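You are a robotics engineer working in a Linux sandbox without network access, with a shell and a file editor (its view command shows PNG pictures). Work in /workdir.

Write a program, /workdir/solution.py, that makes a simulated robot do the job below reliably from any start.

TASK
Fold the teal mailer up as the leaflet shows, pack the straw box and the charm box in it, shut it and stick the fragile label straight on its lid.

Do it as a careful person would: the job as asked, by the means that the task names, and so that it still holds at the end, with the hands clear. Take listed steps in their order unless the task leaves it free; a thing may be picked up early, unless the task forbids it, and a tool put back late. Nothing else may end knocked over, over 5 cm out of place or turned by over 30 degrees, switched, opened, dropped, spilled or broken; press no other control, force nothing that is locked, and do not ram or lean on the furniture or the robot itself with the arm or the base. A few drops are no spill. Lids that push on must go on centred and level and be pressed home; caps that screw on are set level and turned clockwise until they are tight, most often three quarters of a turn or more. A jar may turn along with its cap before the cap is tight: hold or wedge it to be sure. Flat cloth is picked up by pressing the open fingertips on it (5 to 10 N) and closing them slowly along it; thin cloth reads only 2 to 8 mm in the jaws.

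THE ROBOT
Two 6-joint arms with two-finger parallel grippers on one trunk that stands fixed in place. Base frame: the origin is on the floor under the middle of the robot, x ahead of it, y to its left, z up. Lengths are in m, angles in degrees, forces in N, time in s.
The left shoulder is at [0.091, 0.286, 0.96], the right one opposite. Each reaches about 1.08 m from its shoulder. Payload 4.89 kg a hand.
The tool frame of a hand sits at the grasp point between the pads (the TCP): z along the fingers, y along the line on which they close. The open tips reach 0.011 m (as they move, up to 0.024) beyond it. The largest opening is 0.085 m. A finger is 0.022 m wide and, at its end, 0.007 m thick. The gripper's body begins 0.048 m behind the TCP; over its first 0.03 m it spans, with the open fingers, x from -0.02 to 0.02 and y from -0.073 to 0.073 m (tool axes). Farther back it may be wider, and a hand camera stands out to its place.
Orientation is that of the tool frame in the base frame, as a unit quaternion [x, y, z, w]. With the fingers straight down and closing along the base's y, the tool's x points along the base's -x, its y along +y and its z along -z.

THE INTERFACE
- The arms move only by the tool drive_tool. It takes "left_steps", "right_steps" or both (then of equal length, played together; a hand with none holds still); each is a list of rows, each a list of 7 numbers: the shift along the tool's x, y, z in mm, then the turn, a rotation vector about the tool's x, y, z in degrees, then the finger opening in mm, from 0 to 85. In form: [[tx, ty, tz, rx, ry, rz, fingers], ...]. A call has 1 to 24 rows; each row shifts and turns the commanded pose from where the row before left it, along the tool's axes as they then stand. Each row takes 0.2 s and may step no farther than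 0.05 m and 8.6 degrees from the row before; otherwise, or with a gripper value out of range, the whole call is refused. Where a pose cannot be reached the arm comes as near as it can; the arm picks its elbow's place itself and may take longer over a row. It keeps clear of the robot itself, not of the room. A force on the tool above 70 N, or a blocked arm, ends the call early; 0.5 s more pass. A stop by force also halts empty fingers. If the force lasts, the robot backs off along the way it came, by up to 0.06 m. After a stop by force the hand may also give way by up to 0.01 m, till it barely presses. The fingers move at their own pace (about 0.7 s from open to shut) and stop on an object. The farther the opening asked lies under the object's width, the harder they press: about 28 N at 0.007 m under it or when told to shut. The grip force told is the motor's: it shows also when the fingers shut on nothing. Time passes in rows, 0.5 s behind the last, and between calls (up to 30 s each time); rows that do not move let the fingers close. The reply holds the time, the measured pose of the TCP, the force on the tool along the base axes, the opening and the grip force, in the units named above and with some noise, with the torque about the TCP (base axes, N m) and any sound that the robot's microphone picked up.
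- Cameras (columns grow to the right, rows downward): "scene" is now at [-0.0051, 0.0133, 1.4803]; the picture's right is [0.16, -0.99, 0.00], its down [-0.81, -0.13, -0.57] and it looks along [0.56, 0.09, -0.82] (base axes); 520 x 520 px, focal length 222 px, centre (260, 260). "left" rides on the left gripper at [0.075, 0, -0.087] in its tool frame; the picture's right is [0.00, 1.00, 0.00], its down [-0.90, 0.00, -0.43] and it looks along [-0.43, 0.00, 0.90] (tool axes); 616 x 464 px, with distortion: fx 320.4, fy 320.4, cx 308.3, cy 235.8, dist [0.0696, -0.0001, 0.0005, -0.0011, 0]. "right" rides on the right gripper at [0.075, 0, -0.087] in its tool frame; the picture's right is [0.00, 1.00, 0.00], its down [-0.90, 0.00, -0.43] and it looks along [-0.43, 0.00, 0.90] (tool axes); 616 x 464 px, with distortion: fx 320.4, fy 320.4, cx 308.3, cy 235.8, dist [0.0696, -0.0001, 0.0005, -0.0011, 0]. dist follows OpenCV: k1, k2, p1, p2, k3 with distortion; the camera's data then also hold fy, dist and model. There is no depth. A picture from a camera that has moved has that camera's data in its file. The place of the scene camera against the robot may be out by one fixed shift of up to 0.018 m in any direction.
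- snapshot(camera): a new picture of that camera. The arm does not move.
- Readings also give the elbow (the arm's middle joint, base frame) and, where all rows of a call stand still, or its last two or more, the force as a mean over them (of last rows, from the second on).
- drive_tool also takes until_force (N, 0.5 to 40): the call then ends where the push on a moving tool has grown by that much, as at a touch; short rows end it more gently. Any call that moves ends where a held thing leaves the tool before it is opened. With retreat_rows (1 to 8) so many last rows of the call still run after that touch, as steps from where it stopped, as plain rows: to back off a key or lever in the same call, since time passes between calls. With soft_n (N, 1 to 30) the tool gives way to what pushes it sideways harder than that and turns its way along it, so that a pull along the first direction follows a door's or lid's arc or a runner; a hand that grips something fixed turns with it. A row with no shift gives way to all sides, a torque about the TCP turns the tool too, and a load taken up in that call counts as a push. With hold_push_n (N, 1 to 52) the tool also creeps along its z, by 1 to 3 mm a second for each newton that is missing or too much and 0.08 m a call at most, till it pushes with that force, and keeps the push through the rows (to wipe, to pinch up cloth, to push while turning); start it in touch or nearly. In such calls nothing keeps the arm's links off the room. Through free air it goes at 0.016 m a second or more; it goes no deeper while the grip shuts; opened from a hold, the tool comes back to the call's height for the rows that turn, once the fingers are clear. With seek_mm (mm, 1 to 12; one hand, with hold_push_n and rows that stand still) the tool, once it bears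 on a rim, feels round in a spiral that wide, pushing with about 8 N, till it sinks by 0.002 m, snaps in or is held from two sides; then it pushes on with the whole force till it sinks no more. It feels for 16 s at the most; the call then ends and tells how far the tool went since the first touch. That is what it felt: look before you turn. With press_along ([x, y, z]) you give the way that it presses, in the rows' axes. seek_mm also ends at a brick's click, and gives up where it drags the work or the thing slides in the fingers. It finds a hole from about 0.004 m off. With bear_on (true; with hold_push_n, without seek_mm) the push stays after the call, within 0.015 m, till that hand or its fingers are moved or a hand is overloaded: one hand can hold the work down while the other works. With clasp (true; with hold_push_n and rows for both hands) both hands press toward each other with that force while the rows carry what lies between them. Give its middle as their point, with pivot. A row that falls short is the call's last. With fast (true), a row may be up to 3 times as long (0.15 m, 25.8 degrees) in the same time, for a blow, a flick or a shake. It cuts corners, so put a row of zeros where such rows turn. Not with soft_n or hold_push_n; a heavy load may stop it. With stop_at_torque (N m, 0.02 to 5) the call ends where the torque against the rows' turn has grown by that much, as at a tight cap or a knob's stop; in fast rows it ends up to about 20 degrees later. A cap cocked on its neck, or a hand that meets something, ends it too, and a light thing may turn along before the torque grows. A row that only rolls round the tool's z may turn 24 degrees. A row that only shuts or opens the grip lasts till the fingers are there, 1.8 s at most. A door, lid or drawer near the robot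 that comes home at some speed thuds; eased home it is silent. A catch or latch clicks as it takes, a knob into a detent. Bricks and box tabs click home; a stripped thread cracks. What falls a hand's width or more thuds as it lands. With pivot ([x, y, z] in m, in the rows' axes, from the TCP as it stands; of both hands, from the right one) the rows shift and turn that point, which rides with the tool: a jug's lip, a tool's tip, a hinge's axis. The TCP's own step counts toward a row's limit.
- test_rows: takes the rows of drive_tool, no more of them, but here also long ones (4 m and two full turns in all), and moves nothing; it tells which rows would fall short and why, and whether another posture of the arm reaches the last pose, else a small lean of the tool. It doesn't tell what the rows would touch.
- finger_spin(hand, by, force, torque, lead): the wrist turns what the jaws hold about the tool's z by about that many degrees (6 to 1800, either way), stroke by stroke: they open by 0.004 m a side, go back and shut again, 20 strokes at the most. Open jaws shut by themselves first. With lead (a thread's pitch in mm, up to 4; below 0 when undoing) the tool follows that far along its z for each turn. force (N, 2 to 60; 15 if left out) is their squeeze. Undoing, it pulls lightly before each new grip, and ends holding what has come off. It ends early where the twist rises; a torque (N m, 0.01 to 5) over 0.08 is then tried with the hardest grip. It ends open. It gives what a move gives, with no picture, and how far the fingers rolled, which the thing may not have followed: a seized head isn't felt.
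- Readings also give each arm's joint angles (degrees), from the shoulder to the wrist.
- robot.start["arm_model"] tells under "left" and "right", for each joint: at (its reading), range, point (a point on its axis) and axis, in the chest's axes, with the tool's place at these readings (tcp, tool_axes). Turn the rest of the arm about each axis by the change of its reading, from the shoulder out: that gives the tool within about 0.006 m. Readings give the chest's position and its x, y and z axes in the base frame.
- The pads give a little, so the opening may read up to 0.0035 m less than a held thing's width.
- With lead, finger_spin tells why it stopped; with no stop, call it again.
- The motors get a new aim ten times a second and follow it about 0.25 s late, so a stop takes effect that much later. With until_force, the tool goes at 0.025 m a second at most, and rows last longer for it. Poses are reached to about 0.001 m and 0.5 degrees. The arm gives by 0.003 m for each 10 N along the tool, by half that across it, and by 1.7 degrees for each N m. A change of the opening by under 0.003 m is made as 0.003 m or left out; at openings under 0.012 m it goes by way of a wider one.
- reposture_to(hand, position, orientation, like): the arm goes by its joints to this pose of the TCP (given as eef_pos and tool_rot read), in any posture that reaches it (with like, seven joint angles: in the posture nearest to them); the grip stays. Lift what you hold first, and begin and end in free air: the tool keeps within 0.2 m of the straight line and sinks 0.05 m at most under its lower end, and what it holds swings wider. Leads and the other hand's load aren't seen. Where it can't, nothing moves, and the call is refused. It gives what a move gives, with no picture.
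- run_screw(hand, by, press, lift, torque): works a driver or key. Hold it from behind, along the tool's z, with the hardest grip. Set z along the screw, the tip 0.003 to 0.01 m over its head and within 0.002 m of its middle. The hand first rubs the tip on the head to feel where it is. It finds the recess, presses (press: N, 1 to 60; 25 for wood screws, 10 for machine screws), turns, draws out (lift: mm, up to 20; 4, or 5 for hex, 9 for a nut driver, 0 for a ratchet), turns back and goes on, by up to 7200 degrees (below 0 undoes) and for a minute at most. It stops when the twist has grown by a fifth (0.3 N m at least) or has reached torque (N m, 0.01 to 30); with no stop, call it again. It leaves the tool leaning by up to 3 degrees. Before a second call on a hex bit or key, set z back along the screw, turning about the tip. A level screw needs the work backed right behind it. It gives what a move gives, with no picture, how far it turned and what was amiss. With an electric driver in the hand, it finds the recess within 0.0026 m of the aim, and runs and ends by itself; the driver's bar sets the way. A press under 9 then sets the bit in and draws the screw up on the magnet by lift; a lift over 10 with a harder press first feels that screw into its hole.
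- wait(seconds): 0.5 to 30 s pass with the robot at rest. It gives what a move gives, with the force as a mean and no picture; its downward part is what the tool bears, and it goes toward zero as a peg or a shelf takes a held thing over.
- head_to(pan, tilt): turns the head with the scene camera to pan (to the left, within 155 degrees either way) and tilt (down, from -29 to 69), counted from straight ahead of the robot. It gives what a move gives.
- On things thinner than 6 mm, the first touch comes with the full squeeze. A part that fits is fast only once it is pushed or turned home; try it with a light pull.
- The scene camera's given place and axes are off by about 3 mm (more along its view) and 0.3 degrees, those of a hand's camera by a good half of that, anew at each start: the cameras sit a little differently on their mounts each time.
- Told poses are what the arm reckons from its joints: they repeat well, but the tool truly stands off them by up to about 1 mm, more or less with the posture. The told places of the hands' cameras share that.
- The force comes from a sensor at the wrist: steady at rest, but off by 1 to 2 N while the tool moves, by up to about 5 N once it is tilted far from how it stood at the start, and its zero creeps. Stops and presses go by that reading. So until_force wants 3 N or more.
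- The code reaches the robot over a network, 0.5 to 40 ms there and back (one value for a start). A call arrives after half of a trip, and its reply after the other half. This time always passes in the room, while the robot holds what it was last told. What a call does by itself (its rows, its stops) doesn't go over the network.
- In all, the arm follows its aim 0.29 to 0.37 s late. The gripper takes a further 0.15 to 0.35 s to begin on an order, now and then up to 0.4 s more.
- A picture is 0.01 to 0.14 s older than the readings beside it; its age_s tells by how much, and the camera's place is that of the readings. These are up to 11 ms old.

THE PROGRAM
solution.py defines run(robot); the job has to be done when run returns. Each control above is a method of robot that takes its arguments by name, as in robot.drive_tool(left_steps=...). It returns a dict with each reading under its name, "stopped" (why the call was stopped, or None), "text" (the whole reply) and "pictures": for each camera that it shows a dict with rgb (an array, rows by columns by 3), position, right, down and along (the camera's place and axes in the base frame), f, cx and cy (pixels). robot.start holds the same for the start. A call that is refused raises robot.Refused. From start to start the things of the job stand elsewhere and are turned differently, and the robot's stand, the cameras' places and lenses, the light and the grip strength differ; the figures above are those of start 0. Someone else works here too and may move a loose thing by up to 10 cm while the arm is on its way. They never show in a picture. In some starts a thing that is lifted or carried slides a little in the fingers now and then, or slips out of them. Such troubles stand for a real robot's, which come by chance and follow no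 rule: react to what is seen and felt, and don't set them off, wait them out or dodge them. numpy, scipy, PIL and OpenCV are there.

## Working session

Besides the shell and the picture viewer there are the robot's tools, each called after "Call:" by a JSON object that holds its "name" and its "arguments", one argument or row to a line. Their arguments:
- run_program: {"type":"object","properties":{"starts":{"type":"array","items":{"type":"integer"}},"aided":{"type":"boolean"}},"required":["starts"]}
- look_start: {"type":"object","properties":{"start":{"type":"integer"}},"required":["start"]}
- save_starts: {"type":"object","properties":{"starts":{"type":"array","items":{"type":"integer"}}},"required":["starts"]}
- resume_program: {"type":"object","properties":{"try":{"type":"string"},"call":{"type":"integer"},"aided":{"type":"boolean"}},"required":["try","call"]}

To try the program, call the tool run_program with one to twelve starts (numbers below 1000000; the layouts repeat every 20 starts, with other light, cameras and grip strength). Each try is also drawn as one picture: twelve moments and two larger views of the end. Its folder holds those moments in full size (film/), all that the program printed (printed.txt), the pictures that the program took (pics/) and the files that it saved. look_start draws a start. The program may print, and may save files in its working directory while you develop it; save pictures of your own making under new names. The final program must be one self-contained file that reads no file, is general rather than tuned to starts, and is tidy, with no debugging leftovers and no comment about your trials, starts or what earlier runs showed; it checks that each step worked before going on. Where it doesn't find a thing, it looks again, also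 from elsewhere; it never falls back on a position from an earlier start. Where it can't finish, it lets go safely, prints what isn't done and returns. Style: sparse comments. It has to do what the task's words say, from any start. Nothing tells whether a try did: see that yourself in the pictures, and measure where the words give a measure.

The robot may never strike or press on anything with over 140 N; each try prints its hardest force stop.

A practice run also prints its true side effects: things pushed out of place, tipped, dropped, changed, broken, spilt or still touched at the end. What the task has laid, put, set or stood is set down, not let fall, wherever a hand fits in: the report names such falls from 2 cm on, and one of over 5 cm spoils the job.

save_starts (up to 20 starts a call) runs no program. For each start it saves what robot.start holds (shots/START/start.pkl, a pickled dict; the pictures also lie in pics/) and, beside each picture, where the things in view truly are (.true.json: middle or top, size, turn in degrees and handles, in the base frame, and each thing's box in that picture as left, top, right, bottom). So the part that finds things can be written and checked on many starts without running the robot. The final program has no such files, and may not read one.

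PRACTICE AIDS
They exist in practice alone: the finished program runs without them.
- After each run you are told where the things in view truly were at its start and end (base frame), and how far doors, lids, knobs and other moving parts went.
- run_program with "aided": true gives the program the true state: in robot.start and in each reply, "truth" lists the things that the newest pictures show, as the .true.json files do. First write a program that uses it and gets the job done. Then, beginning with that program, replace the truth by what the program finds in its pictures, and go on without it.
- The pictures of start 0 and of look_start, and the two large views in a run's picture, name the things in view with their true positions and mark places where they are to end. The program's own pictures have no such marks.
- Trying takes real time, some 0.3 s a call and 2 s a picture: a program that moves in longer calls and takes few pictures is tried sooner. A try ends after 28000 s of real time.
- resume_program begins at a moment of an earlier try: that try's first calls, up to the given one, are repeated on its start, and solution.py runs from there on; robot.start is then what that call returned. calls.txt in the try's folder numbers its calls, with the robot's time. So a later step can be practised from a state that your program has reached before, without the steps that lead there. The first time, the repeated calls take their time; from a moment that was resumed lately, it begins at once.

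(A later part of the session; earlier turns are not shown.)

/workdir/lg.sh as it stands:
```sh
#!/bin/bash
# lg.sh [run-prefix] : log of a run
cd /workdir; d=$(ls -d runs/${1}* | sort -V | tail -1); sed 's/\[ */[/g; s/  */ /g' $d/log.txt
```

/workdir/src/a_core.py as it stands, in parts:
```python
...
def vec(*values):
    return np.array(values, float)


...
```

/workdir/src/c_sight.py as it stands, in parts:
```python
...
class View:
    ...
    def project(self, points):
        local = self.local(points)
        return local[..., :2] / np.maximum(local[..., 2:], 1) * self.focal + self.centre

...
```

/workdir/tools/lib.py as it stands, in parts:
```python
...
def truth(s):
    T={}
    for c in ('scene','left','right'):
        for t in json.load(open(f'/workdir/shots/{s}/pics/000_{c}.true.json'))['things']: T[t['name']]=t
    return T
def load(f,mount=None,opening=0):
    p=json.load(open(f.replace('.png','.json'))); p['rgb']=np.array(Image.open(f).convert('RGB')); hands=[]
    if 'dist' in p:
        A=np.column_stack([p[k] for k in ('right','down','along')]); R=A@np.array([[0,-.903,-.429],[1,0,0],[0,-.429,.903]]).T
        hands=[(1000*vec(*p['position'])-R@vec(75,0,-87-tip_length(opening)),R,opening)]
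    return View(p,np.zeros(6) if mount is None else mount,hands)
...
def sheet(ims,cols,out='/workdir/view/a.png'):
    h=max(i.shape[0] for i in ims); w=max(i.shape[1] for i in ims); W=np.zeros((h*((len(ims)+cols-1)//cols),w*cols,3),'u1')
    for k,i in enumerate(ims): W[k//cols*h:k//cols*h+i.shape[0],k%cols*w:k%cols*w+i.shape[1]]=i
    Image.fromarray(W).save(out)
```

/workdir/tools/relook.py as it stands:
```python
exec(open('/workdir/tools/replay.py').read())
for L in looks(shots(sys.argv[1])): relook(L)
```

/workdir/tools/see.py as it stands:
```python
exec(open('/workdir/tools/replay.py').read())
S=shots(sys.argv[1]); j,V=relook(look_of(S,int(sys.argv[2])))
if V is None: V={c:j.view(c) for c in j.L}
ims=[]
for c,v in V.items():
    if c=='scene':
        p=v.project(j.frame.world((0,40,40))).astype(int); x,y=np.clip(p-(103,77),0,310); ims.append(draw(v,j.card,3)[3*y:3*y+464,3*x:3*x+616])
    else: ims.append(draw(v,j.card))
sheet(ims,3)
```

```bash
cd /workdir && ./lg.sh 058 | cut -c1-260 | awk 'NR<=75'
```

```text
#101 LOOK resumed:1373 moved [-0.3 -0.3] -0.0 err [1 0 2] -0 t0 sup ['193/199', '15/15', '105/120'] 1.4s | B=91(89) F=90 lbe=-27 lfe=-27 rbe=-27 rfe=94(96)
#102 fold_ear:931 | l[-45 -67 36][0 1 8] w3 r[121 125 17][0 3 2] w0 | [1 0 2] -0 t0 B=89 F=90 lfe=-27 rbe=-26 rfe=96
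#103 fold_ear:933 | l[-45 -67 36][0 1 7] w3 r[56 43 15][-1 0 3] w0 | [0 1 2] 1 t0 B=87 F=90 lfe=-27 rbe=165 rfe=96
#104 wait | l[-45 -67 36][1 1 6] w3 r[56 43 15][-1 0 3] w0 | [0 0 2] 1 t0 B=83 F=90 lfe=-27 rbe=164 rfe=96
#105 fold_ear:935 | l[-45 -67 36][0 1 6] w3 r[205 -55 199][-1 2 1] w0 | [1 0 2] -0 t0 B=83 F=90 lfe=-27 rbe=96 rfe=96
#108 LOOK fold_to:1210 moved [0.4 0.1] -0.1 err [1 0 2] -0 t0 sup ['203/208', '15/15', '99/112'] 1.3s | B=84 F=90 lbe=-27 lfe=-27 rbe=96 rfe=94
#109 let_go:646 | l[-45 -67 158][0 0 -1] w36 r[204 -55 199][-1 2 2] w0 | [1 0 1] -0 t0 B=83 F=90 lfe=-27 rbe=96 rfe=96
#110 park:595 | l[-204 -54 201][0 1 0] w0 r[204 -55 199][-1 2 2] w0 | [1 0 1] -0 t0 lfe=-27 rbe=96 rfe=96
#113 LOOK hold_front:904 moved [0.1 -0.1] 0.1 err [1 0 1] -0 t0 sup ['285/291', '113/131', '114/124'] 0.6s | B=85(83) F=90 lbe=-26 lfe=-27 rbe=96 rfe=94(96)
#114 pinch:638 | l[-205 -54 201][0 1 0] w0 r[45 -68 47][0 2 2] w36 | [1 0 1] -0 t0 B=83 F=90 lfe=-27 rbe=96 rfe=96
#115 pinch:639 | l[-205 -54 201][0 1 0] w0 r[45 -67 37][0 2 2] w36 | [1 0 1] -0 t0 B=83 F=90 lfe=-27 rbe=96 rfe=96
#116 pinch:641 | l[-205 -54 201][0 1 0] w0 r[45 -66 37][2 1 11] w3 | [1 -1 2] -0 t0 B=83 F=91 lfe=-27 rbe=96 rfe=96
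#117 hold_front:909 | l[-205 -54 201][0 1 0] w0 r[45 -66 37][2 1 10] w3 | [1 -1 2] -0 t0 B=83 F=91 lfe=-27 rbe=96 rfe=96
#118 fold_ear:926 | l[-125 -112 32][0 1 0] w0 r[45 -66 37][1 0 12] w3 | [1 0 2] -0 t0 B=83 F=91 lfe=-27 rbe=96 rfe=96
#119 fold_ear:933 | l[-61 -38 33][0 1 0] w0 r[45 -66 37][1 2 10] w3 | [1 0 2] -0 t0 B=83 F=90 lbe=-26 lfe=162 rbe=96 rfe=96
#120 wait | l[-61 -38 32][0 1 0] w0 r[45 -66 37][0 1 11] w3 | [1 -1 1] 1 t0 B=83 F=90 lbe=-26 lfe=161 rbe=96 rfe=96
#121 fold_ear:935 | l[-204 -54 201][-1 0 0] w0 r[45 -66 36][0 2 11] w3 | [1 0 2] 1 t0 B=83 F=90 lfe=94 rbe=96 rfe=96
#124 LOOK fold_to:1210 moved [-0.6 -0.8] 0.2 err [1 1 1] 1 t0 sup ['192/210', '106/119', '16/17'] 1.3s | B=85(83) F=89 lbe=-27 lfe=92(94) rbe=94(96) rfe=95
#125 fold_ear:931 | l[-120 125 18][-1 0 1] w0 r[45 -66 36][0 2 10] w3 | [1 1 2] 1 t0 B=83 F=90 lbe=-26 lfe=94 rbe=96 rfe=96
#126 fold_ear:933 | l[-56 43 16][0 0 0] w0 r[45 -66 36][-1 2 10] w3 | [1 1 2] -0 t0 B=86 F=90 lbe=166 lfe=94 rbe=96 rfe=96
#127 wait | l[-56 43 16][0 0 0] w0 r[45 -66 36][0 2 9] w3 | [1 1 1] -0 t0 B=85 F=90 lbe=165 lfe=94 rbe=96 rfe=96
#128 fold_ear:935 | l[-204 -55 201][0 0 0] w0 r[45 -66 36][-1 2 10] w3 | [1 1 2] 1 t0 B=84 F=90 lbe=97 lfe=94 rbe=96 rfe=96
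#131 LOOK fold_to:1210 moved [-0.3 0.3] 0.0 err [2 0 2] 1 t0 sup ['192/211', '102/114', '16/17'] 1.4s | B=85 F=90 lbe=96 lfe=93 rbe=94(96) rfe=94(96)
#132 pinch:638 | l[-57 89 262][-1 1 1] w44 r[45 -66 35][1 2 9] w3 | [2 0 2] -0 t0 B=84 F=90 lfe=94 rbe=96 rfe=96
#133 pinch:639 | l[-39 86 221][0 0 1] w44 r[45 -66 35][-2 2 10] w3 | [2 -1 2] 1 t0 B=84 F=90 lfe=94 rbe=96 rfe=96
#134 pinch:641 | l[-39 86 221][0 1 10] w3 r[45 -67 35][0 2 9] w3 | [2 -1 1] 1 t0 B=84 F=90 lfe=94 rbe=96 rfe=96
#135 set_back:963 | l[-39 76 222][-1 2 1] w3 r[45 -66 35][0 2 9] w3 | [2 0 2] -0 t0 B=87 F=90 lfe=94 rbe=96 rfe=96
#136 wait | l[-39 76 222][-1 1 1] w3 r[45 -66 35][0 2 9] w3 | [2 0 2] -0 t0 B=87 F=90 lfe=94 rbe=96 rfe=96
#137 let_go:646 | l[-199 0 290][0 1 1] w45 r[45 -67 35][-2 3 8] w3 | [2 -1 2] 1 t0 B=87 F=90 lbe=97 lfe=94 rbe=96 rfe=96
#138 park:595 | l[-204 -55 201][0 0 0] w0 r[45 -67 35][1 2 8] w3 | [2 -1 2] 1 t0 B=86 F=90 lbe=96 lfe=94 rbe=96 rfe=96
#141 LOOK fold_sides:1241 moved [0.1 -0.3] 0.0 err [2 0 2] 1 t0 sup ['183/202', '106/114', '17/18'] 0.7s | B=87 F=90 lbe=96 lfe=93 rbe=94 rfe=94
#142 pry:990 | l[-262 -52 5][0 0 1] w0 r[45 -66 35][0 2 9] w3 | [2 0 1] -0 t0 B=86 F=90 lfe=94 rbe=96 rfe=96
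#143 pry:992 | l[-262 -52 0][1 0 1] w0 r[45 -66 35][1 2 7] w3 | [2 0 2] -0 t0 B=86 F=90 lfe=94 rbe=96 rfe=96
#144 pry:995 | l[-253 -52 0][-9 1 0] w0 r[47 -66 35][5 1 8] w3 | [4 0 2] -0 t0 B=86 F=90 lfe=94 rbe=96 rfe=96
#145 pry:1001 | l[-253 -52 0][-11 1 0] w0 r[47 -66 35][7 1 9] w3 | [4 0 2] 1 t0 B=86 F=91 lfe=94 rbe=96 rfe=96
#146 pry:1002 | l[-223 -52 50][0 1 1] w0 r[45 -66 35][-1 2 8] w3 | [2 0 1] -0 t0 B=85 F=90 lbe=96 lfe=94 rbe=96 rfe=96
#147 wait | l[-223 -52 50][0 0 1] w0 r[45 -66 35][1 1 8] w3 | [2 0 2] -0 t0 B=84 F=90 lbe=96 lfe=94 rbe=96 rfe=95
#148 pry:1004 | l[-204 -54 201][0 0 0] w0 r[45 -66 35][1 1 10] w3 | [2 0 2] 1 t0 B=84 F=90 lbe=96 lfe=94 rbe=96 rfe=95
#151 LOOK fold_to:1210 moved [0.3 -0.3] -0.1 err [1 0 2] -0 t0 sup ['187/204', '105/115', '15/16'] 0.9s | B=84 F=90 lbe=96 lfe=93 li=2 rbe=94 rfe=94
#152 pry:990 | l[-261 -52 6][1 -1 2] w0 r[45 -66 34][1 1 9] w3 | [1 0 2] -0 t0 B=83 F=90 lfe=94 rbe=96 rfe=95
#153 pry:992 | l[-262 -53 0][0 0 1] w0 r[45 -66 34][-2 2 7] w3 | [1 0 2] -0 t0 B=83 F=90 lfe=94 rbe=96 rfe=95
#154 pry:995 | l[-253 -52 0][-8 1 2] w0 r[47 -66 35][6 1 7] w3 | [3 0 2] 1 t0 B=82 F=91 lfe=94 rbe=96 rfe=95
#155 pry:1001 | l[-252 -52 0][-10 1 1] w0 r[48 -66 35][8 2 5] w3 | [4 0 1] -0 t0 B=82 F=91 lfe=94 rbe=96 rfe=95
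#156 pry:1002 | l[-223 -52 50][-1 0 1] w0 r[45 -66 35][0 3 5] w3 | [2 0 2] -0 t0 B=82 F=91 lbe=96 lfe=94 rbe=96 rfe=95
#157 wait | l[-224 -52 50][0 0 1] w0 r[45 -66 34][-2 2 7] w3 | [2 0 2] -0 t0 B=81 F=91 lbe=96 lfe=94 rbe=96 rfe=95
#158 pry:1004 | l[-204 -54 201][0 0 1] w0 r[45 -66 34][0 1 6] w3 | [2 0 2] -0 t0 B=81 F=91 lbe=96 lfe=94 rbe=96 rfe=95
#161 LOOK fold_to:1210 moved [0.6 -0.1] 0.0 err [2 0 2] -0 t0 sup ['191/209', '104/114', '14/15'] 0.7s | B=81 F=90 lbe=96 lfe=93 li=2 rbe=94 rfe=94
#162 pry:990 | l[-261 -52 6][0 1 2] w0 r[45 -66 34][-1 2 6] w3 | [2 0 2] -0 t0 B=80 F=91 lfe=94 rbe=96 rfe=95
#163 pry:992 | l[-261 -52 1][-1 0 2] w0 r[44 -66 34][-2 2 6] w3 | [2 0 1] -0 t0 B=80 F=91 lfe=94 rbe=96 rfe=95
#164 pry:995 | l[-253 -52 0][-9 1 1] w0 r[47 -66 34][6 2 7] w3 | [4 0 2] -0 t0 B=80 F=91 lfe=94 rbe=96 rfe=95
#165 pry:1001 | l[-252 -51 0][-10 1 1] w0 r[47 -66 34][9 1 7] w3 | [5 0 2] -0 t0 B=80 F=91 lfe=94 rbe=96 rfe=95
#166 pry:1002 | l[-225 -52 52][-5 -2 5] w0 r[47 -66 34][6 1 6] w3 | [5 1 2] -0 t0 B=80 F=91 lbe=96 lfe=94 li=37 lt=16 rbe=96 rfe=95
#167 wait | l[-225 -52 52][-6 -1 6] w0 r[47 -66 34][7 1 8] w3 | [5 1 2] -0 t0 B=80 F=91 lbe=96 lfe=94 li=39 lt=14 rbe=96 rfe=95
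#168 pry:1004 | l[-204 -54 202][-1 1 0] w0 r[44 -66 34][-2 2 6] w3 | [2 0 2] -0 t0 B=80 F=91 lbe=96 lfe=94 rbe=96 rfe=95
#171 LOOK fold_to:1210 moved [0.3 -0.1] -0.1 err [1 0 2] -0 t0 sup ['191/208', '102/114', '14/15'] 1.1s | B=81 F=90 lbe=96 lfe=93 li=21(39) lt=0(14) rbe=95 rfe=95
#172 roll_side:1033 | l[-234 -5 9][-1 1 0] w0 r[44 -66 34][-1 2 4] w3 | [1 0 2] -0 t0 B=80 F=91 lbe=96 lfe=94 li=19 lo=2 lt=4 rbe=96 rfe=95
#173 roll_side:1034 | l[-87 -5 97][-1 1 1] w0 r[45 -66 34][1 1 5] w3 | [1 0 1] -0 t0 F=91 lbe=96 lfe=94 li=29 lo=90 lt=10 rbe=96 rfe=95
#174 roll_side:1035 | l[-110 -5 75][-1 0 1] w31 r[45 -66 34][1 2 4] w3 | [1 0 2] -0 t0 B=80 F=91 lbe=96 lfe=94 li=25 lo=90 lt=8 rbe=96 rfe=95
#175 roll_side:1038 | l[-98 -4 65][1 -1 7] w29 r[45 -66 34][1 3 2] w3 | [1 0 1] -0 t0 B=80 F=91 lbe=96 lfe=94 li=39 lo=90 lt=34 rbe=96 rfe=95
 >> 176 stopped in row 7 (left hand): the held thing left the tool; the commanded pose is now the measured one
#177 roll_side:1038 | l[-98 -4 59][2 1 14] w23 r[44 -66 34][0 0 2] w3 | [1 0 2] -0 t0 B=80 F=91 lbe=96 lfe=94 li=57 lo=89 lt=57 rbe=96 rfe=95
#177 roll_side:1038 | l[-98 -4 59][2 1 14] w23 r[44 -66 34][0 0 2] w3 | [1 0 2] -0 t0 B=80 F=91 lbe=96 lfe=94 li=57 lo=89 lt=57 rbe=96 rfe=95
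#178 roll_side:1038 | l[-93 -4 45][-1 0 3] w40 r[44 -65 34][-1 2 1] w3 | [1 1 2] -0 t0 B=81 F=90 lbe=95 lfe=94 li=52 lo=90 lt=66 rbe=96 rfe=95
#179 roll_side:1038 | l[-86 -5 32][0 1 3] w55 r[44 -65 34][-1 2 2] w3 | [1 1 2] -0 t0 B=82 F=90 lbe=95 lfe=94 li=54 lo=90 lt=67 rbe=96 rfe=95
 >> 180 stopped in row 6 (left hand): the held thing left the tool; the commanded pose is now the measured one
#181 roll_side:1038 | l[-96 -5 24][2 -1 2] w26 r[44 -65 34][-3 2 1] w3 | [0 1 2] 1 t0 B=82 F=90 lbe=89 lfe=92 li=93 lo=89 lt=64 rbe=96 rfe=95
#181 roll_side:1038 | l[-96 -5 24][2 -1 2] w26 r[44 -65 34][-3 2 1] w3 | [0 1 2] 1 t0 B=82 F=90 lbe=89 lfe=92 li=93 lo=89 lt=64 rbe=96 rfe=95
#182 roll_side:1039 | l[-98 -5 25][2 0 3] w30 r[44 -65 34][-2 2 1] w3 | [1 1 2] 1 t0 B=82 F=90 lbe=89 lfe=92 li=94 lo=89 lt=64 rbe=96 rfe=95
#183 roll_side:1040 | l[-105 -6 25][4 0 0] w14 r[43 -65 34][-3 2 2] w3 | [0 1 2] 1 t0 B=83 F=90 lbe=90 lfe=90 li=112 lo=90 lt=64 rbe=96 rfe=95
#184 roll_side:1041 | l[-105 -5 25][3 1 1] w9 r[44 -65 34][-3 2 2] w3 | [0 1 2] 1 t0 B=83 F=90 lbe=90 lfe=90 li=119 lo=90 lt=61 rbe=96 rfe=95
#185 roll_side:1042 | l[-104 -5 24][2 1 1] w13 r[44 -65 34][-2 2 2] w3 | [0 1 1] 1 t0 B=83 F=90 lbe=90 lfe=90 li=116 lo=90 lt=60 rbe=96 rfe=95
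#186 seat_side:1049 | l[-105 30 24][3 -1 0] w13 r[44 -65 34][-2 3 2] w3 | [1 2 2] -0 t0 B=83 F=90 lbe=90 lfe=90 li=119 lo=90 lt=59 rbe=96 rfe=95
#187 seat_side:1051 | l[-104 29 13][2 0 34] w13 r[44 -65 34][-3 4 1] w3 | [1 1 1] -0 t0 B=84 F=90 lbe=90 lfe=90 li=109 lo=90 lt=69 rbe=96 rfe=95
#188 seat_side:1052 | l[-104 29 12][2 -3 36] w9 r[44 -65 34][-1 3 2] w3 | [1 1 2] -0 t0 B=84 F=90 lbe=90 lfe=90 li=108 lo=90 lt=72 rbe=96 rfe=95
#189 seat_side:1053 | l[-104 28 13][1 1 5] w10 r[44 -65 33][0 2 4] w3 | [1 1 1] 1 t0 B=84 F=90 lbe=90 lfe=90 li=107 lo=90 lt=73 rbe=96 rfe=95
```

View /workdir/runs/058_start10/film.png

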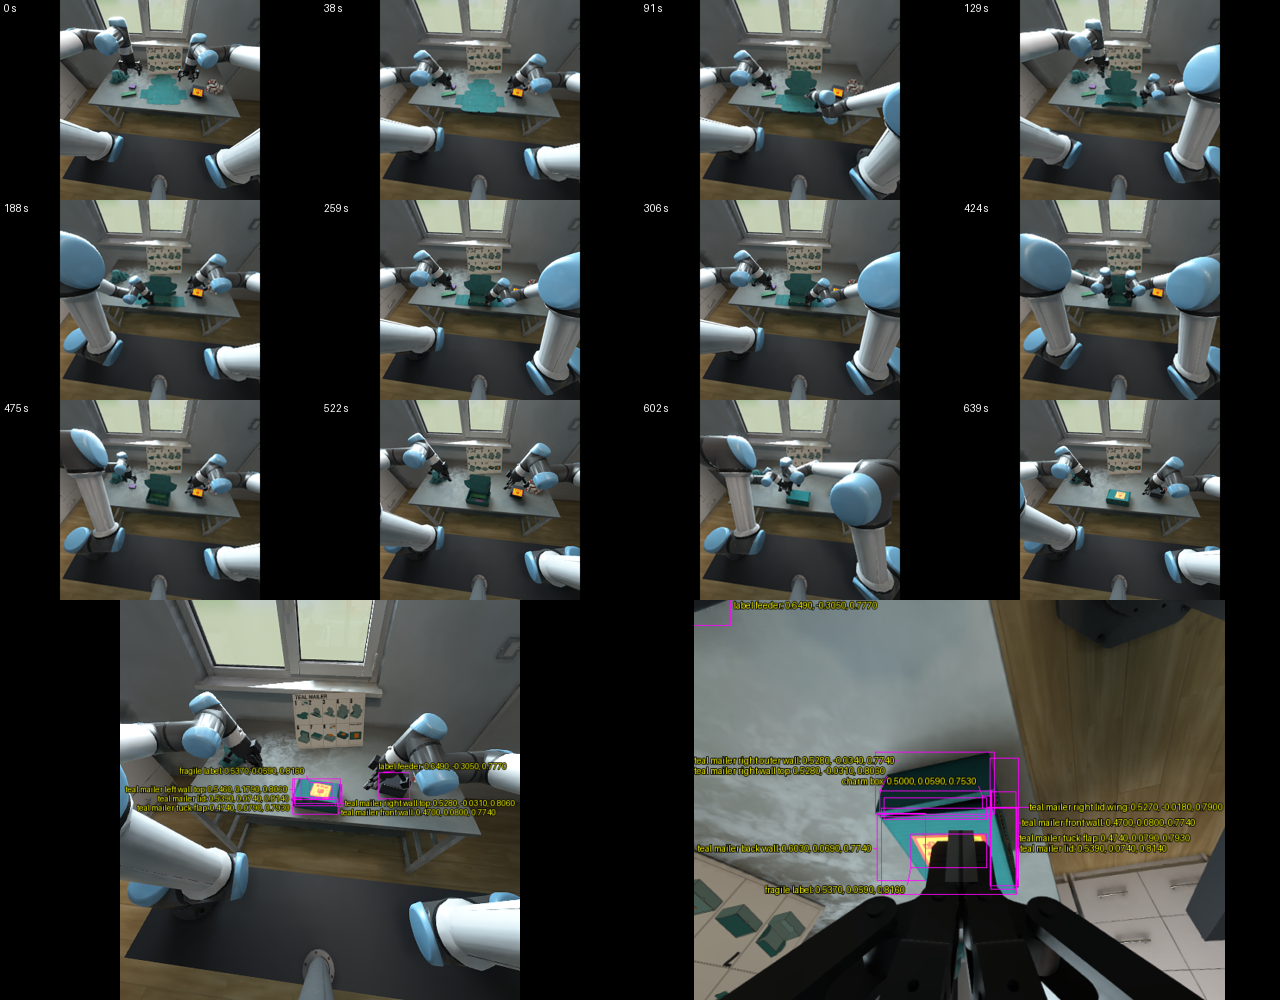

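```bash
cd /workdir && ./lg.sh 058 | sed -E 's/ (lbe|lfe|rbe|rfe)=[0-9()]+//g; s/ (lo|ro)=(89|90|91)\b//g' | cut -c1-220 | awk 'NR>75' | sed -E 's/ (li|lt|ri|rt)=(8[89]|9[01])\b//g'
```

```text
#190 seat_side:1051 | l[-105 29 12][0 0 42] w13 r[44 -65 33][-1 3 4] w3 | [1 1 1] -0 t0 B=84 F=90 li=109 lt=70
#191 seat_side:1052 | l[-104 29 12][-2 0 42] w10 r[44 -65 33][-2 4 3] w3 | [1 1 2] -0 t0 B=84 F=90 li=105 lt=76
#192 seat_side:1053 | l[-104 28 12][0 1 4] w10 r[44 -65 33][0 2 3] w3 | [1 1 1] -0 t0 B=84 F=90 li=102 lt=77
 >> 193 heard: click, click
#193 seat_side:1051 | l[-104 29 10][1 -1 45] w14 r[44 -65 33][-3 4 2] w3 | [1 1 1] -0 t0 B=88 F=90 li=86 lt=94
#194 seat_side:1052 | l[-104 29 10][4 10 22] w9 r[44 -65 34][-2 2 3] w3 | [1 1 2] -0 t0 B=88 F=90 li=86 lt=95
#195 seat_side:1053 | l[-104 29 11][1 2 5] w10 r[44 -65 33][2 -1 8] w3 | [1 1 1] 1 t0 B=88 F=90 li=86 lt=94
#196 seat_side:1056 | l[-204 -56 200][0 0 1] w0 r[45 -65 33][0 2 2] w3 | [1 1 2] -0 t0 B=88 F=90 li=86 lt=93
#199 LOOK fold_sides:1253 moved [1.5 1.1] -0.2 err [0 0 2] -0 t0 sup ['179/198', '74/77', '16/17'] 2.7s | B=88 F=89 li=94(86) lo=88 lt=93
#200 let_go:646 | l[-206 -58 200][0 0 0] w0 r[43 -66 158][0 2 1] w36 | [0 0 1] -0 t0 B=88 F=90 lt=93
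#201 park:595 | l[-205 -56 200][0 0 0] w0 r[205 -55 200][-1 1 2] w0 | [0 0 1] -0 t0 li=86 lt=93
#204 LOOK hold_side:976 moved [0.2 -0. ] 0.0 err [0 0 1] -0 t0 sup ['273/279', '73/82', '109/114'] 0.9s | B=89 F=90 li=94(86) lo=88(90) lt=93
#205 pinch:638 | l[-105 -1 80][0 0 1] w26 r[205 -55 200][-1 2 2] w0 | [0 0 1] -0 t0 B=88 F=90 li=86 lt=93
#206 pinch:639 | l[-105 0 38][0 0 2] w26 r[205 -55 200][-1 2 1] w0 | [0 0 1] -0 t0 B=88 F=90 li=86 lt=93
#207 pinch:641 | l[-105 0 37][0 1 7] w10 r[205 -55 200][-1 2 2] w0 | [1 0 2] -0 t0 B=88 F=90 lt=93
#208 pry:990 | l[-105 0 37][0 -2 13] w10 r[262 0 4][0 1 0] w0 | [1 0 1] -0 t0 B=88 F=90 lt=93
#209 pry:992 | l[-105 0 37][-1 -2 11] w10 r[262 0 0][-1 0 2] w0 | [0 0 1] -0 t0 B=88 F=90 lt=93
#210 pry:995 | l[-107 0 37][-4 1 5] w10 r[253 0 0][8 0 3] w0 | [-1 0 2] -0 t0 B=88 F=90 lt=93
#211 pry:1001 | l[-107 1 37][-6 -1 11] w10 r[252 0 0][10 1 2] w0 | [-2 0 1] -0 t0 B=88 F=90 lt=93
#212 pry:1002 | l[-109 0 37][-9 -3 11] w10 r[225 0 51][8 -1 7] w0 | [-3 0 1] -0 t0 B=88 F=90 lt=93 ri=44 rt=12
#213 wait | l[-107 0 37][-5 -2 9] w10 r[224 0 50][3 1 2] w0 | [-1 0 2] -0 t0 B=88 F=90 lt=93 ri=47 rt=11
#214 pry:1004 | l[-105 0 37][-1 1 6] w10 r[205 -56 200][0 2 1] w0 | [0 0 2] -0 t0 B=88 F=90 lt=93
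#217 LOOK fold_to:1210 moved [-1.6 1. ] 0.1 err [1 -1 2] -0 t0 sup ['210/219', '36/37', '109/112'] 1.2s | B=88 F=90 li=94(88) lt=93 ri=22(47) rt=0(11)
#218 roll_side:1033 | l[-104 0 37][0 0 8] w10 r[235 -5 9][2 3 5] w0 | [1 -1 2] -0 t0 B=88 F=90 lt=93 ri=24 ro=2 rt=2
#219 roll_side:1034 | l[-104 0 37][-1 -3 10] w10 r[88 -5 97][0 3 5] w0 | [1 -1 2] -0 t0 F=90 lt=93 ri=37 rt=8
#220 roll_side:1035 | l[-104 0 37][-1 1 7] w10 r[111 -5 74][0 4 6] w32 | [1 -1 1] -0 t0 F=90 lt=93 ri=34 rt=7
#221 roll_side:1038 | l[-104 0 37][-2 -1 7] w10 r[100 -5 63][1 3 8] w29 | [1 -1 1] -0 t0 F=90 lt=93 ri=47 rt=36
#222 roll_side:1038 | l[-104 0 37][-2 0 11] w10 r[101 -5 55][0 3 7] w22 | [1 -1 1] -0 t0 F=90 lt=93 ri=47 rt=76
#223 roll_side:1038 | l[-104 0 37][-1 1 8] w10 r[93 -5 45][0 2 4] w40 | [1 0 1] -0 t0 F=90 lt=93 ri=41 rt=74
#224 roll_side:1038 | l[-104 0 37][0 1 4] w10 r[87 -5 32][1 2 5] w54 | [1 -1 2] -0 t0 F=90 lt=93 ri=43 rt=76
#225 roll_side:1038 | l[-104 0 37][-1 1 6] w10 r[97 -5 24][2 1 0] w27 | [0 -1 2] -0 t0 F=90 lt=93 ri=57 rt=99
#226 roll_side:1039 | l[-104 0 37][-2 -1 8] w10 r[99 -5 24][3 -1 2] w27 | [1 0 1] -0 t0 F=90 lt=93 ri=60 rt=99
#227 roll_side:1040 | l[-103 -1 37][2 0 8] w10 r[104 -5 27][-2 -1 2] w18 | [3 0 2] -0 t0 F=90 lt=93 ri=92 rt=76
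#228 roll_side:1041 | l[-104 0 36][-2 1 10] w10 r[106 -5 26][3 -1 2] w9 | [1 0 1] -0 t0 F=90 lt=93 ri=110 rt=70
#229 roll_side:1042 | l[-104 0 36][0 -2 14] w10 r[106 -5 26][0 1 0] w13 | [1 0 1] -0 t0 F=90 lt=93 ri=102 rt=77
#230 seat_side:1049 | l[-104 -1 36][0 -2 9] w10 r[105 30 24][-1 1 4] w13 | [1 0 2] -0 t0 B=88 lt=93 ri=101 rt=78
 >> 231 heard: click, click
#231 seat_side:1051 | l[-104 -1 36][0 1 4] w10 r[105 29 12][-1 -2 32] w14 | [1 0 1] -0 t0 B=89 lt=93 ri=87 rt=92
#232 seat_side:1052 | l[-104 -1 36][0 1 7] w10 r[107 29 12][4 -3 32] w10 | [1 -1 1] 1 t0 B=89 lt=93 rt=93
#233 seat_side:1053 | l[-104 -1 36][0 -3 9] w10 r[107 28 12][-2 0 5] w11 | [1 -1 2] -0 t0 B=89 lt=93
#234 seat_side:1056 | l[-104 -1 36][0 -1 5] w10 r[205 -56 199][-1 2 1] w0 | [1 -1 2] -0 t0 B=89 F=90 lt=93
#237 LOOK fold_sides:1253 moved [-0.6 -0.2] -0.0 err [2 -1 2] -0 t0 sup ['184/209', '44/44', '75/82'] 2.6s | B=89 F=90 li=94(88) lo=92(90) lt=94 ri=92(88) rt=95(91)
#238 let_go:646 | l[-103 -1 150][1 0 1] w26 r[205 -56 199][-1 2 1] w0 | [3 -1 1] -0 t0 B=89 F=90 lt=92
#239 park:595 | l[-205 -56 200][0 0 0] w0 r[204 -55 199][0 2 2] w0 | [3 -1 1] -0 t0 F=90 lt=92
#242 LOOK fold_sides:1257 moved [1.2 -1.2] 0.2 err [2 0 1] -0 t0 sup ['255/281', '67/81', '71/82'] 0.8s | B=90 F=90 li=93(88) lt=93(88) rt=95(91)
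#243 hover:1135 | l[-334 62 68][1 0 1] w74 r[203 -54 199][-1 1 1] w0 | [2 0 1] -0 t0 F=90 lt=92
#245 pack:1159 | l[-333 62 28][0 0 1] w74 r[203 -54 199][0 2 1] w0 | [2 0 1] -0 t0 F=90 lt=92
#246 pack:1160 | l[-333 62 7][0 0 1] w74 r[203 -54 199][-1 2 1] w0 | [2 0 1] -0 t0 F=90 lt=92
#247 pack:1165 | l[-333 62 7][0 0 1] w45 r[203 -54 199][-1 2 1] w0 | [2 0 1] -0 t0 F=90 lt=92
#248 pack:1169 | l[-8 -10 80][0 0 0] w45 r[203 -54 199][0 2 2] w0 | [2 0 1] -0 t0 B=89 F=90 lt=92
#249 pack:1171 | l[-8 -6 10][0 0 0] w45 r[203 -54 199][-1 2 2] w0 | [2 0 1] -0 t0 B=89 F=90 lt=92
#250 pack:1172 | l[-8 -6 11][0 0 1] w52 r[203 -54 199][-1 2 2] w0 | [2 -2 1] -0 t0 B=89 F=90 lt=92
#251 pack:1173 | l[-18 -37 120][1 0 0] w52 r[203 -54 199][-1 2 2] w0 | [2 -2 1] -0 t0 B=89 F=90 lt=92
#252 nudge:1178 | l[-8 -45 80][1 0 1] w45 r[203 -54 199][0 2 2] w0 | [2 -2 1] -0 t0 B=89 F=90 lt=92
#253 nudge:1179 | l[-8 -45 8][1 0 1] w45 r[203 -54 200][0 2 1] w0 | [2 -2 1] -0 t0 B=89 F=90 lt=92
#254 nudge:1180 | l[-8 -3 8][0 0 1] w45 r[203 -54 199][0 2 2] w0 | [2 -2 1] -0 t0 B=89 F=90 lt=92
#255 nudge:1181 | l[-8 -20 110][1 0 1] w45 r[203 -54 199][0 2 2] w0 | [2 -2 1] -0 t0 B=89 F=90 lt=92
#256 hover:1135 | l[-321 169 68][1 0 1] w85 r[203 -54 200][-1 2 2] w0 | [-14 14 1] -8 t0 lt=92
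#258 pack:1159 | l[-320 168 28][0 0 2] w85 r[203 -54 199][-1 2 2] w0 | [-14 14 1] -8 t0 lt=92
#259 pack:1160 | l[-320 168 8][1 0 1] w85 r[203 -54 199][-1 2 2] w0 | [-14 14 1] -8 t0 lt=92
#260 pack:1165 | l[-320 168 7][0 0 0] w69 r[203 -54 199][-1 2 2] w0 | [-14 14 1] -8 t0 lt=92
#261 pack:1169 | l[0 -25 80][0 0 1] w69 r[203 -54 199][0 2 2] w0 | [-14 14 1] -8 t0 B=90 F=90 lt=92
#262 pack:1171 | l[0 -22 16][0 -2 14] w69 r[203 -55 200][0 2 1] w0 | [-13 12 1] -7 t0 B=90 F=90 lt=92
#263 pack:1172 | l[1 -22 18][1 0 1] w77 r[203 -54 199][0 2 2] w0 | [-13 12 1] -7 t0 B=90 F=90 lt=92
#264 pack:1173 | l[-10 -52 120][0 0 0] w77 r[203 -54 199][0 2 2] w0 | [-13 12 1] -7 t0 B=90 F=90 lt=92
#265 park:595 | l[-205 -56 260][0 1 0] w0 r[204 -55 260][-1 2 2] w0 | [-13 12 1] -7 t0 F=90 lt=92
#268 LOOK pack_boxes:1265 moved [-13.6 13.1] -7.9 err [1 -1 1] 1 t0 sup ['240/249', '111/116', '101/103'] 0.8s | B=90 F=87(90) li=94(88) lt=93(92)(88) ro=92(90) rt=94(91)
#269 pinch:638 | l[-59 67 264][-1 1 1] w44 r[225 -37 260][0 2 2] w0 | [1 -1 1] 1 t0 B=90 lt=92
#270 pinch:639 | l[-40 67 223][0 0 0] w44 r[225 -37 260][-1 2 2] w0 | [1 -1 1] 1 t0 B=90 lt=92
#271 pinch:641 | l[-40 67 222][0 0 7] w3 r[225 -37 260][0 2 2] w0 | [1 -1 2] 1 t0 B=90
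#272 fold_wing:1071 | l[-40 67 222][2 1 7] w3 r[138 95 140][0 2 3] w0 | [1 -1 2] 1 t0 B=90
#273 fold_wing:1072 | l[-41 67 222][-1 1 7] w3 r[53 45 139][-1 1 3] w0 | [0 -2 1] -0 t0 B=90 F=90 rw=168
#274 wait | l[-41 67 222][-1 1 7] w3 r[53 45 139][-1 1 4] w0 | [0 -2 1] -0 t0 B=90 F=90 rw=168
#275 fold_wing:1074 | l[-41 67 222][-1 0 6] w3 r[205 -55 260][-1 2 1] w0 | [0 -2 1] -0 t0 B=90 rw=100
#276 let_go:646 | l[-200 -1 291][0 1 0] w45 r[205 -55 259][-1 2 1] w0 | [0 -2 1] -0 t0 rw=100
#277 park:595 | l[-205 -56 260][0 0 1] w0 r[205 -54 259][-1 2 2] w0 | [0 -2 1] -0 t0 rw=100
#280 LOOK fold_to:1210 moved [-0.1 -1.8] -0.2 err [0 0 1] -0 t0 sup ['238/257', '81/118', '84/113'] 1.4s | B=89 F=88 li=94(88) lo=88(90) lt=93(91)(88) rt=94(91) rw=95(100)
#281 pinch:638 | l[-205 -55 260][0 0 0] w0 r[59 69 262][-1 2 2] w45 | [0 0 1] -0 t0 B=90 rw=100
#282 pinch:639 | l[-205 -55 260][0 0 1] w0 r[39 68 220][0 2 2] w45 | [0 0 1] -0 t0 B=90 F=90 rw=100
#283 pinch:641 | l[-205 -55 261][0 0 1] w0 r[39 68 220][0 1 8] w3 | [0 0 2] -0 t0 B=90 F=90 rw=100
#284 fold_wing:1071 | l[-137 95 141][-1 0 0] w0 r[39 69 220][-2 1 7] w3 | [0 0 1] -0 t0 B=90 rw=100
#285 fold_wing:1072 | l[-53 44 140][-1 -1 -1] w0 r[40 69 220][1 2 8] w3 | [1 -1 2] 1 t0 B=90 F=90 lw=167 rw=100
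#286 wait | l[-52 44 141][-1 -1 -1] w0 r[40 69 220][1 2 8] w3 | [1 -1 1] 1 t0 B=90 F=90 lw=167 rw=100
#287 fold_wing:1074 | l[-205 -56 260][0 0 -1] w0 r[40 69 220][0 2 8] w3 | [1 -1 1] 1 t0 B=90 F=90 lw=98 rw=100
#288 let_go:646 | l[-205 -56 260][0 0 -1] w0 r[200 1 289][-1 2 2] w45 | [1 -1 1] 1 t0 lw=98 rw=100
#289 park:595 | l[-205 -56 260][0 1 0] w0 r[205 -55 259][-1 3 2] w0 | [1 -1 1] 1 t0 lw=98 rw=100
#292 LOOK fold_to:1210 moved [0.2 -1. ] 0.6 err [1 0 1] 0 t0 sup ['256/266', '89/124', '82/120'] 2.5s | B=89 F=87 li=94(88) lt=93 lw=99(88) rt=95(91) rw=95(100)
#293 fold_tuck:1090 | l[-206 -53 260][0 0 0] w0 r[-1 72 257][0 1 1] w0 | [1 0 1] 0 t0 B=90 lw=98 rw=100
#294 fold_tuck:1092 | l[-206 -53 260][1 1 0] w0 r[-1 39 252][2 0 16] w0 | [1 0 1] 0 t0 B=90 F=90 lw=98 L=8 rw=100 T=2
#295 fold_tuck:1093 | l[-206 -53 260][0 0 0] w0 r[-1 18 177][0 -1 5] w0 | [1 1 5] 0 t3 B=90 F=90 lw=98 L=2 rw=100 T=115
#296 wait | l[-206 -53 260][0 0 0] w0 r[-1 18 177][0 -1 5] w0 | [1 1 4] 0 t2 B=89 F=90 lw=98 L=2 rw=99 T=115
#297 fold_tuck:1095 | l[-206 -53 260][0 1 0] w0 r[204 -55 259][-1 1 2] w0 | [1 1 1] 0 t0 lw=98 rw=99 T=67
#300 LOOK fold_to:1210 moved [-0.1 1. ] -0.2 err [1 0 1] 0 t0 sup ['275/286', '86/119', '85/112'] 1.8s | B=89 F=87(90) li=94(88) lt=93(91) lw=97 L=-1(2)(88) rt=95(91) rw=96(99) T=71(67)
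#301 shut:1102 | l[-89 79 22][0 1 0] w0 r[204 -55 259][-1 2 2] w0 | [1 0 1] 0 t0 B=89 F=90 lw=98 rw=99 T=67
#302 shut:1118 | l[-88 79 22][-1 0 0] w0 r[-71 45 231][0 0 0] w50 | [1 0 1] 0 t0 B=89 F=90 lw=98 rw=99 T=67
#303 shut:1119 | l[-88 79 22][-1 0 1] w0 r[-71 43 186][-1 0 2] w50 | [1 0 1] 0 t0 B=89 F=90 lw=98 rw=99 T=102
#304 shut:1122 | l[-88 79 22][-1 0 0] w0 r[-71 -7 154][0 0 5] w51 | [1 0 1] 0 t0 B=91 F=90 lw=98 L=27 rw=99 T=100
#305 shut:1122 | l[-88 79 22][-1 1 0] w0 r[-70 -28 110][0 -2 6] w51 | [2 0 1] 0 t0 B=91 F=90 lw=98 L=52 rw=99 T=110
#306 shut:1122 | l[-88 79 23][-1 2 1] w0 r[-70 -31 97][-1 -3 7] w51 | [2 0 1] 0 t0 B=91 F=90 lw=98 L=60 rw=99 T=111
#307 shut:1122 | l[-88 79 23][-1 2 1] w0 r[-70 -33 88][0 -4 8] w51 | [2 0 1] 0 t0 B=90 F=90 lw=98 L=67 rw=99 T=109
#308 shut:1123 | l[-88 79 22][-1 0 0] w0 r[-70 -40 89][-1 0 3] w50 | [2 0 1] 0 t0 B=91 F=89 lw=98 L=74 rw=99 T=101
#309 shut:1124 | l[-88 79 23][-1 0 0] w0 r[-70 -39 74][4 3 26] w54 | [2 0 1] 0 t0 B=91 F=89 lw=98 L=82 rw=99 T=96
#310 wait | l[-88 79 23][-1 0 0] w0 r[-70 -40 74][3 2 27] w54 | [2 0 1] 0 t0 B=91 F=89 lw=98 L=82 rw=99 T=96
 >> 311 stopped in row 4 (right hand): the held thing left the tool; the commanded pose is now the measured one
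#312 shut:1126 | l[-88 80 23][-1 0 1] w0 r[-70 -27 117][0 0 -1] w49 | [2 0 1] 0 t0 B=91 F=89 lw=98 L=82 rw=99 T=96
#312 shut:1126 | l[-88 80 23][-1 0 1] w0 r[-70 -27 117][0 0 -1] w49 | [2 0 1] 0 t0 B=91 F=89 lw=98 L=82 rw=99 T=96
#313 let_go:646 | l[-250 60 150][0 1 0] w0 r[-70 -27 117][0 1 0] w49 | [2 0 1] 0 t0 B=91 F=89 lw=98 L=82 rw=99 T=96
#314 park:595 | l[-205 -55 200][0 0 0] w0 r[205 -56 200][-1 2 2] w0 | [2 0 1] 0 t0 lw=98 L=82 rw=99
#317 LOOK shut_lid:1275 moved [0.5 -0.1] 0.3 err [2 0 1] 0 t0 sup ['261/266', '61/61', '60/74'] 2.2s | B=91 F=89 li=94(88) lt=93(91) lw=97 L=91(82)(89) rt=95(91) rw=96(99) T=89(96)
#318 hover:1135 | l[-206 -54 200][0 0 0] w0 r[368 126 202][0 0 0] w0 | [2 0 1] 0 t0 B=91 F=89 lw=98 L=82 rw=99 T=96
#320 stick_label:1192 | l[-206 -54 200][-1 0 0] w0 r[415 63 100][-2 4 5] w46 | [2 0 1] 0 t0 B=91 F=89 lw=98 L=82 T=96
#321 stick_label:1193 | l[-205 -54 200][0 0 0] w0 r[385 68 83][-2 4 5] w46 | [2 0 1] 0 t0 B=91 F=89 lw=98 L=82 T=96
#322 stick_label:1194 | l[-205 -54 200][-1 0 0] w0 r[385 68 83][0 5 6] w0 | [2 0 1] 0 t0 B=91 F=89 lw=98 L=82 T=96
#323 stick_label:1195 | l[-205 -54 200][-1 0 0] w0 r[385 68 107][-1 4 4] w0 | [2 0 1] 0 t0 B=91 F=89 lw=98 L=82 T=96
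#324 stick_label:1196 | l[-205 -54 200][0 0 0] w0 r[383 57 162][-2 4 4] w0 | [2 0 1] 0 t0 B=91 F=89 lw=98 L=82 T=96
#325 stick_label:1202 | l[-70 0 190][0 0 0] w0 r[32 -36 143][-2 4 4] w0 | [2 0 1] 0 t0 B=91 F=89 lw=98 L=82 T=96
#326 stick_label:1203 | l[-70 0 190][0 0 0] w0 r[45 -37 87][-6 3 38] w1 | [2 0 1] 0 t0 B=91 F=89 lw=98 L=82 T=96
#327 stick_label:1204 | l[8 1 79][-1 -5 30] w0 r[45 -36 87][-6 6 37] w1 | [2 0 1] 0 t0 B=91 F=89 lw=98 L=83 T=95
#328 stick_label:1205 | l[9 2 79][-1 -2 30] w0 r[204 -56 201][-1 2 2] w0 | [2 0 1] 0 t0 B=90 F=89 lw=98 L=84 T=94
#329 stick_label:1206 | l[-70 0 190][0 -1 0] w0 r[204 -56 201][-2 2 2] w0 | [2 0 1] 0 t0 B=90 F=89 lw=98 L=83 T=96
#330 park:595 | l[-204 -55 201][0 0 0] w0 r[205 -56 201][-1 2 1] w0 | [2 0 1] 0 t0 B=90 F=89 lw=98 L=83 T=96
#333 LOOK label_lid:1281 moved [0.2 -0. ] 0.3 err [1 0 1] -0 t0 sup ['262/268', '61/62', '61/77'] 0.7s | B=90 F=89 li=94 lt=93(91) lw=97 L=92(83) rt=95(90) rw=96(99) T=88(96)
mounts {'scene': array([4.1, 5. , -2.6, -0.1, 0.1, 0.1]), 'left': array([-0.3, 0.1, -3.7, -0.2, -0. , 0.2]), 'right': array([-0.3, -0.4, -0.6, -0.1, 0.2, -0.1])}
```

```bash
cd /workdir && cat > /tmp/t.py <<'EOF'
exec(open('/workdir/tools/lib.py').read())
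ims=[]
for s in range(20):
    T=truth(s); m=T['teal mailer']
    n=[k for k in T if 'leaf' in k or 'card' in k or 'sheet' in k]
    if s==0: print(list(T))
    print(s,[(k[:5],np.round(1000*vec(*T[k]['centre'][:2])).astype(int).tolist(),T[k].get('yaw')) for k in ('teal mailer','straw box','charm box','fragile label') if k in T])
    J=json.load(open(f'/workdir/shots/{s}/pics/000_scene.true.json'))['things']
    b=[t for t in J if t['name'] in n]
    im=np.array(Image.open(f'/workdir/shots/{s}/pics/000_scene.png').convert('RGB'))
    if b:
        l,t,r,bo=[int(v) for v in b[0]['box']]; ims.append(cv2.resize(im[max(t,0):bo,l:r],(400,260),interpolation=cv2.INTER_CUBIC))
if ims: sheet(ims,5)
EOF
python3 /tmp/t.py; head -30 tools/reach.py
```

```text
['teal mailer', 'straw box', 'teal mailer inside', 'charm box', 'fragile label', 'teal mailer right front ear', 'teal mailer left inner wall', 'teal mailer front wall', 'teal mailer left wall top', 'teal mailer left outer wall', 'teal mailer left back ear', 'teal mailer right outer wall', 'teal mailer right wall top', 'label feeder', 'teal mailer right inner wall', 'teal mailer left front ear']
0 [('teal ', [733, 76], -67.0), ('straw', [725, 464], -110.0), ('charm', [823, 427], -103.0), ('fragi', [782, -246], -106.0)]
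1 [('teal ', [563, 28], -76.0), ('straw', [581, 426], -95.0), ('charm', [663, 394], -95.0), ('fragi', [637, -301], -88.0)]
2 [('teal ', [711, 32], -53.0), ('straw', [717, 426], -75.0), ('charm', [816, 376], -94.0), ('fragi', [786, -310], -91.0)]
3 [('teal ', [591, 1], -119.0), ('straw', [566, 287], -103.0), ('charm', [653, 298], -100.0), ('fragi', [638, -398], -97.0)]
4 [('teal ', [634, 23], -63.0), ('straw', [635, 314], -94.0), ('charm', [715, 318], -95.0), ('fragi', [678, -409], -104.0)]
5 [('teal ', [706, 31], -64.0), ('straw', [680, 402], -81.0), ('charm', [793, 376], -118.0), ('fragi', [747, -333], -86.0)]
6 [('teal ', [547, -10], -60.0), ('straw', [523, 354], -92.0), ('charm', [628, 352], -81.0), ('fragi', [578, -358], -76.0)]
7 [('teal ', [768, -139], -23.0), ('straw', [660, 310], -90.0), ('charm', [770, 290], -90.0), ('fragi', [722, -410], -90.0)]
8 [('teal ', [696, -21], -52.0), ('straw', [665, 379], -69.0), ('charm', [787, 348], -104.0), ('fragi', [724, -361], -66.0)]
9 [('teal ', [671, 25], -83.0), ('straw', [688, 370], -77.0), ('charm', [789, 320], -86.0), ('fragi', [742, -390], -83.0)]
10 [('teal ', [615, 34], -86.0), ('straw', [575, 396], -69.0), ('charm', [681, 387], -96.0), ('fragi', [612, -296], -103.0)]
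11 [('teal ', [559, -88], -92.0), ('straw', [583, 241], -104.0), ('charm', [674, 220], -96.0), ('fragi', [596, -451], -75.0)]
12 [('teal ', [573, -19], -99.0), ('straw', [635, 299], -102.0), ('charm', [740, 297], -88.0), ('fragi', [673, -436], -77.0)]
13 [('teal ', [644, -22], -159.0), ('straw', [623, 331], -102.0), ('charm', [733, 280], -75.0), ('fragi', [693, -417], -81.0)]
14 [('teal ', [705, -138], -112.0), ('straw', [660, 268], -96.0), ('charm', [789, 211], -66.0), ('fragi', [695, -460], -101.0)]
15 [('teal ', [664, -10], -97.0), ('straw', [663, 371], -106.0), ('charm', [761, 339], -115.0), ('fragi', [707, -349], -88.0)]
16 [('teal ', [697, -58], -110.0), ('straw', [688, 284], -93.0), ('charm', [760, 261], -96.0), ('fragi', [714, -431], -93.0)]
17 [('teal ', [769, -3], -23.0), ('straw', [727, 433], -87.0), ('charm', [849, 391], -115.0), ('fragi', [756, -328], -83.0)]
18 [('teal ', [670, -127], -109.0), ('straw', [665, 253], -73.0), ('charm', [771, 263], -84.0), ('fragi', [726, -495], -64.0)]
19 [('teal ', [719, -37], -127.0), ('straw', [637, 347], -74.0), ('charm', [744, 370], -95.0), ('fragi', [692, -360], -106.0)]
import sys; sys.path.insert(0,'tools')
exec(open('src/a_core.py').read()); exec(open('src/b_card.py').read())
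def leaning(angle,azimuth,roll=0): return turn(Z,azimuth)@tool(front=angle,roll=roll)
from arm import *
import arm
np.set_printoptions(suppress=True,precision=0)
def P(h,f,p,T,o=0): return points(h,*f.pose(p,T,o)[:2])
```

```bash
cd /workdir && cat > /tmp/t.py <<'EOF'
exec(open('/workdir/tools/lib.py').read())
ims=[]
for s in range(20):
    T=truth(s); v=load(f'/workdir/shots/{s}/pics/000_scene.png')
    mid=(1000*vec(*T['straw box']['centre'])+1000*vec(*T['fragile label']['centre']))/2
    p=v.project(vec(mid[0]+370,mid[1],830)).astype(int)
    im=np.array(Image.open(f'/workdir/shots/{s}/pics/000_scene.png').convert('RGB'))
    ims.append(cv2.resize(im[max(p[1]-35,0):p[1]+35,p[0]-60:p[0]+60],(384,224),interpolation=cv2.INTER_CUBIC))
sheet(ims,5)
EOF
python3 /tmp/t.py
```

```text
(no output)
```

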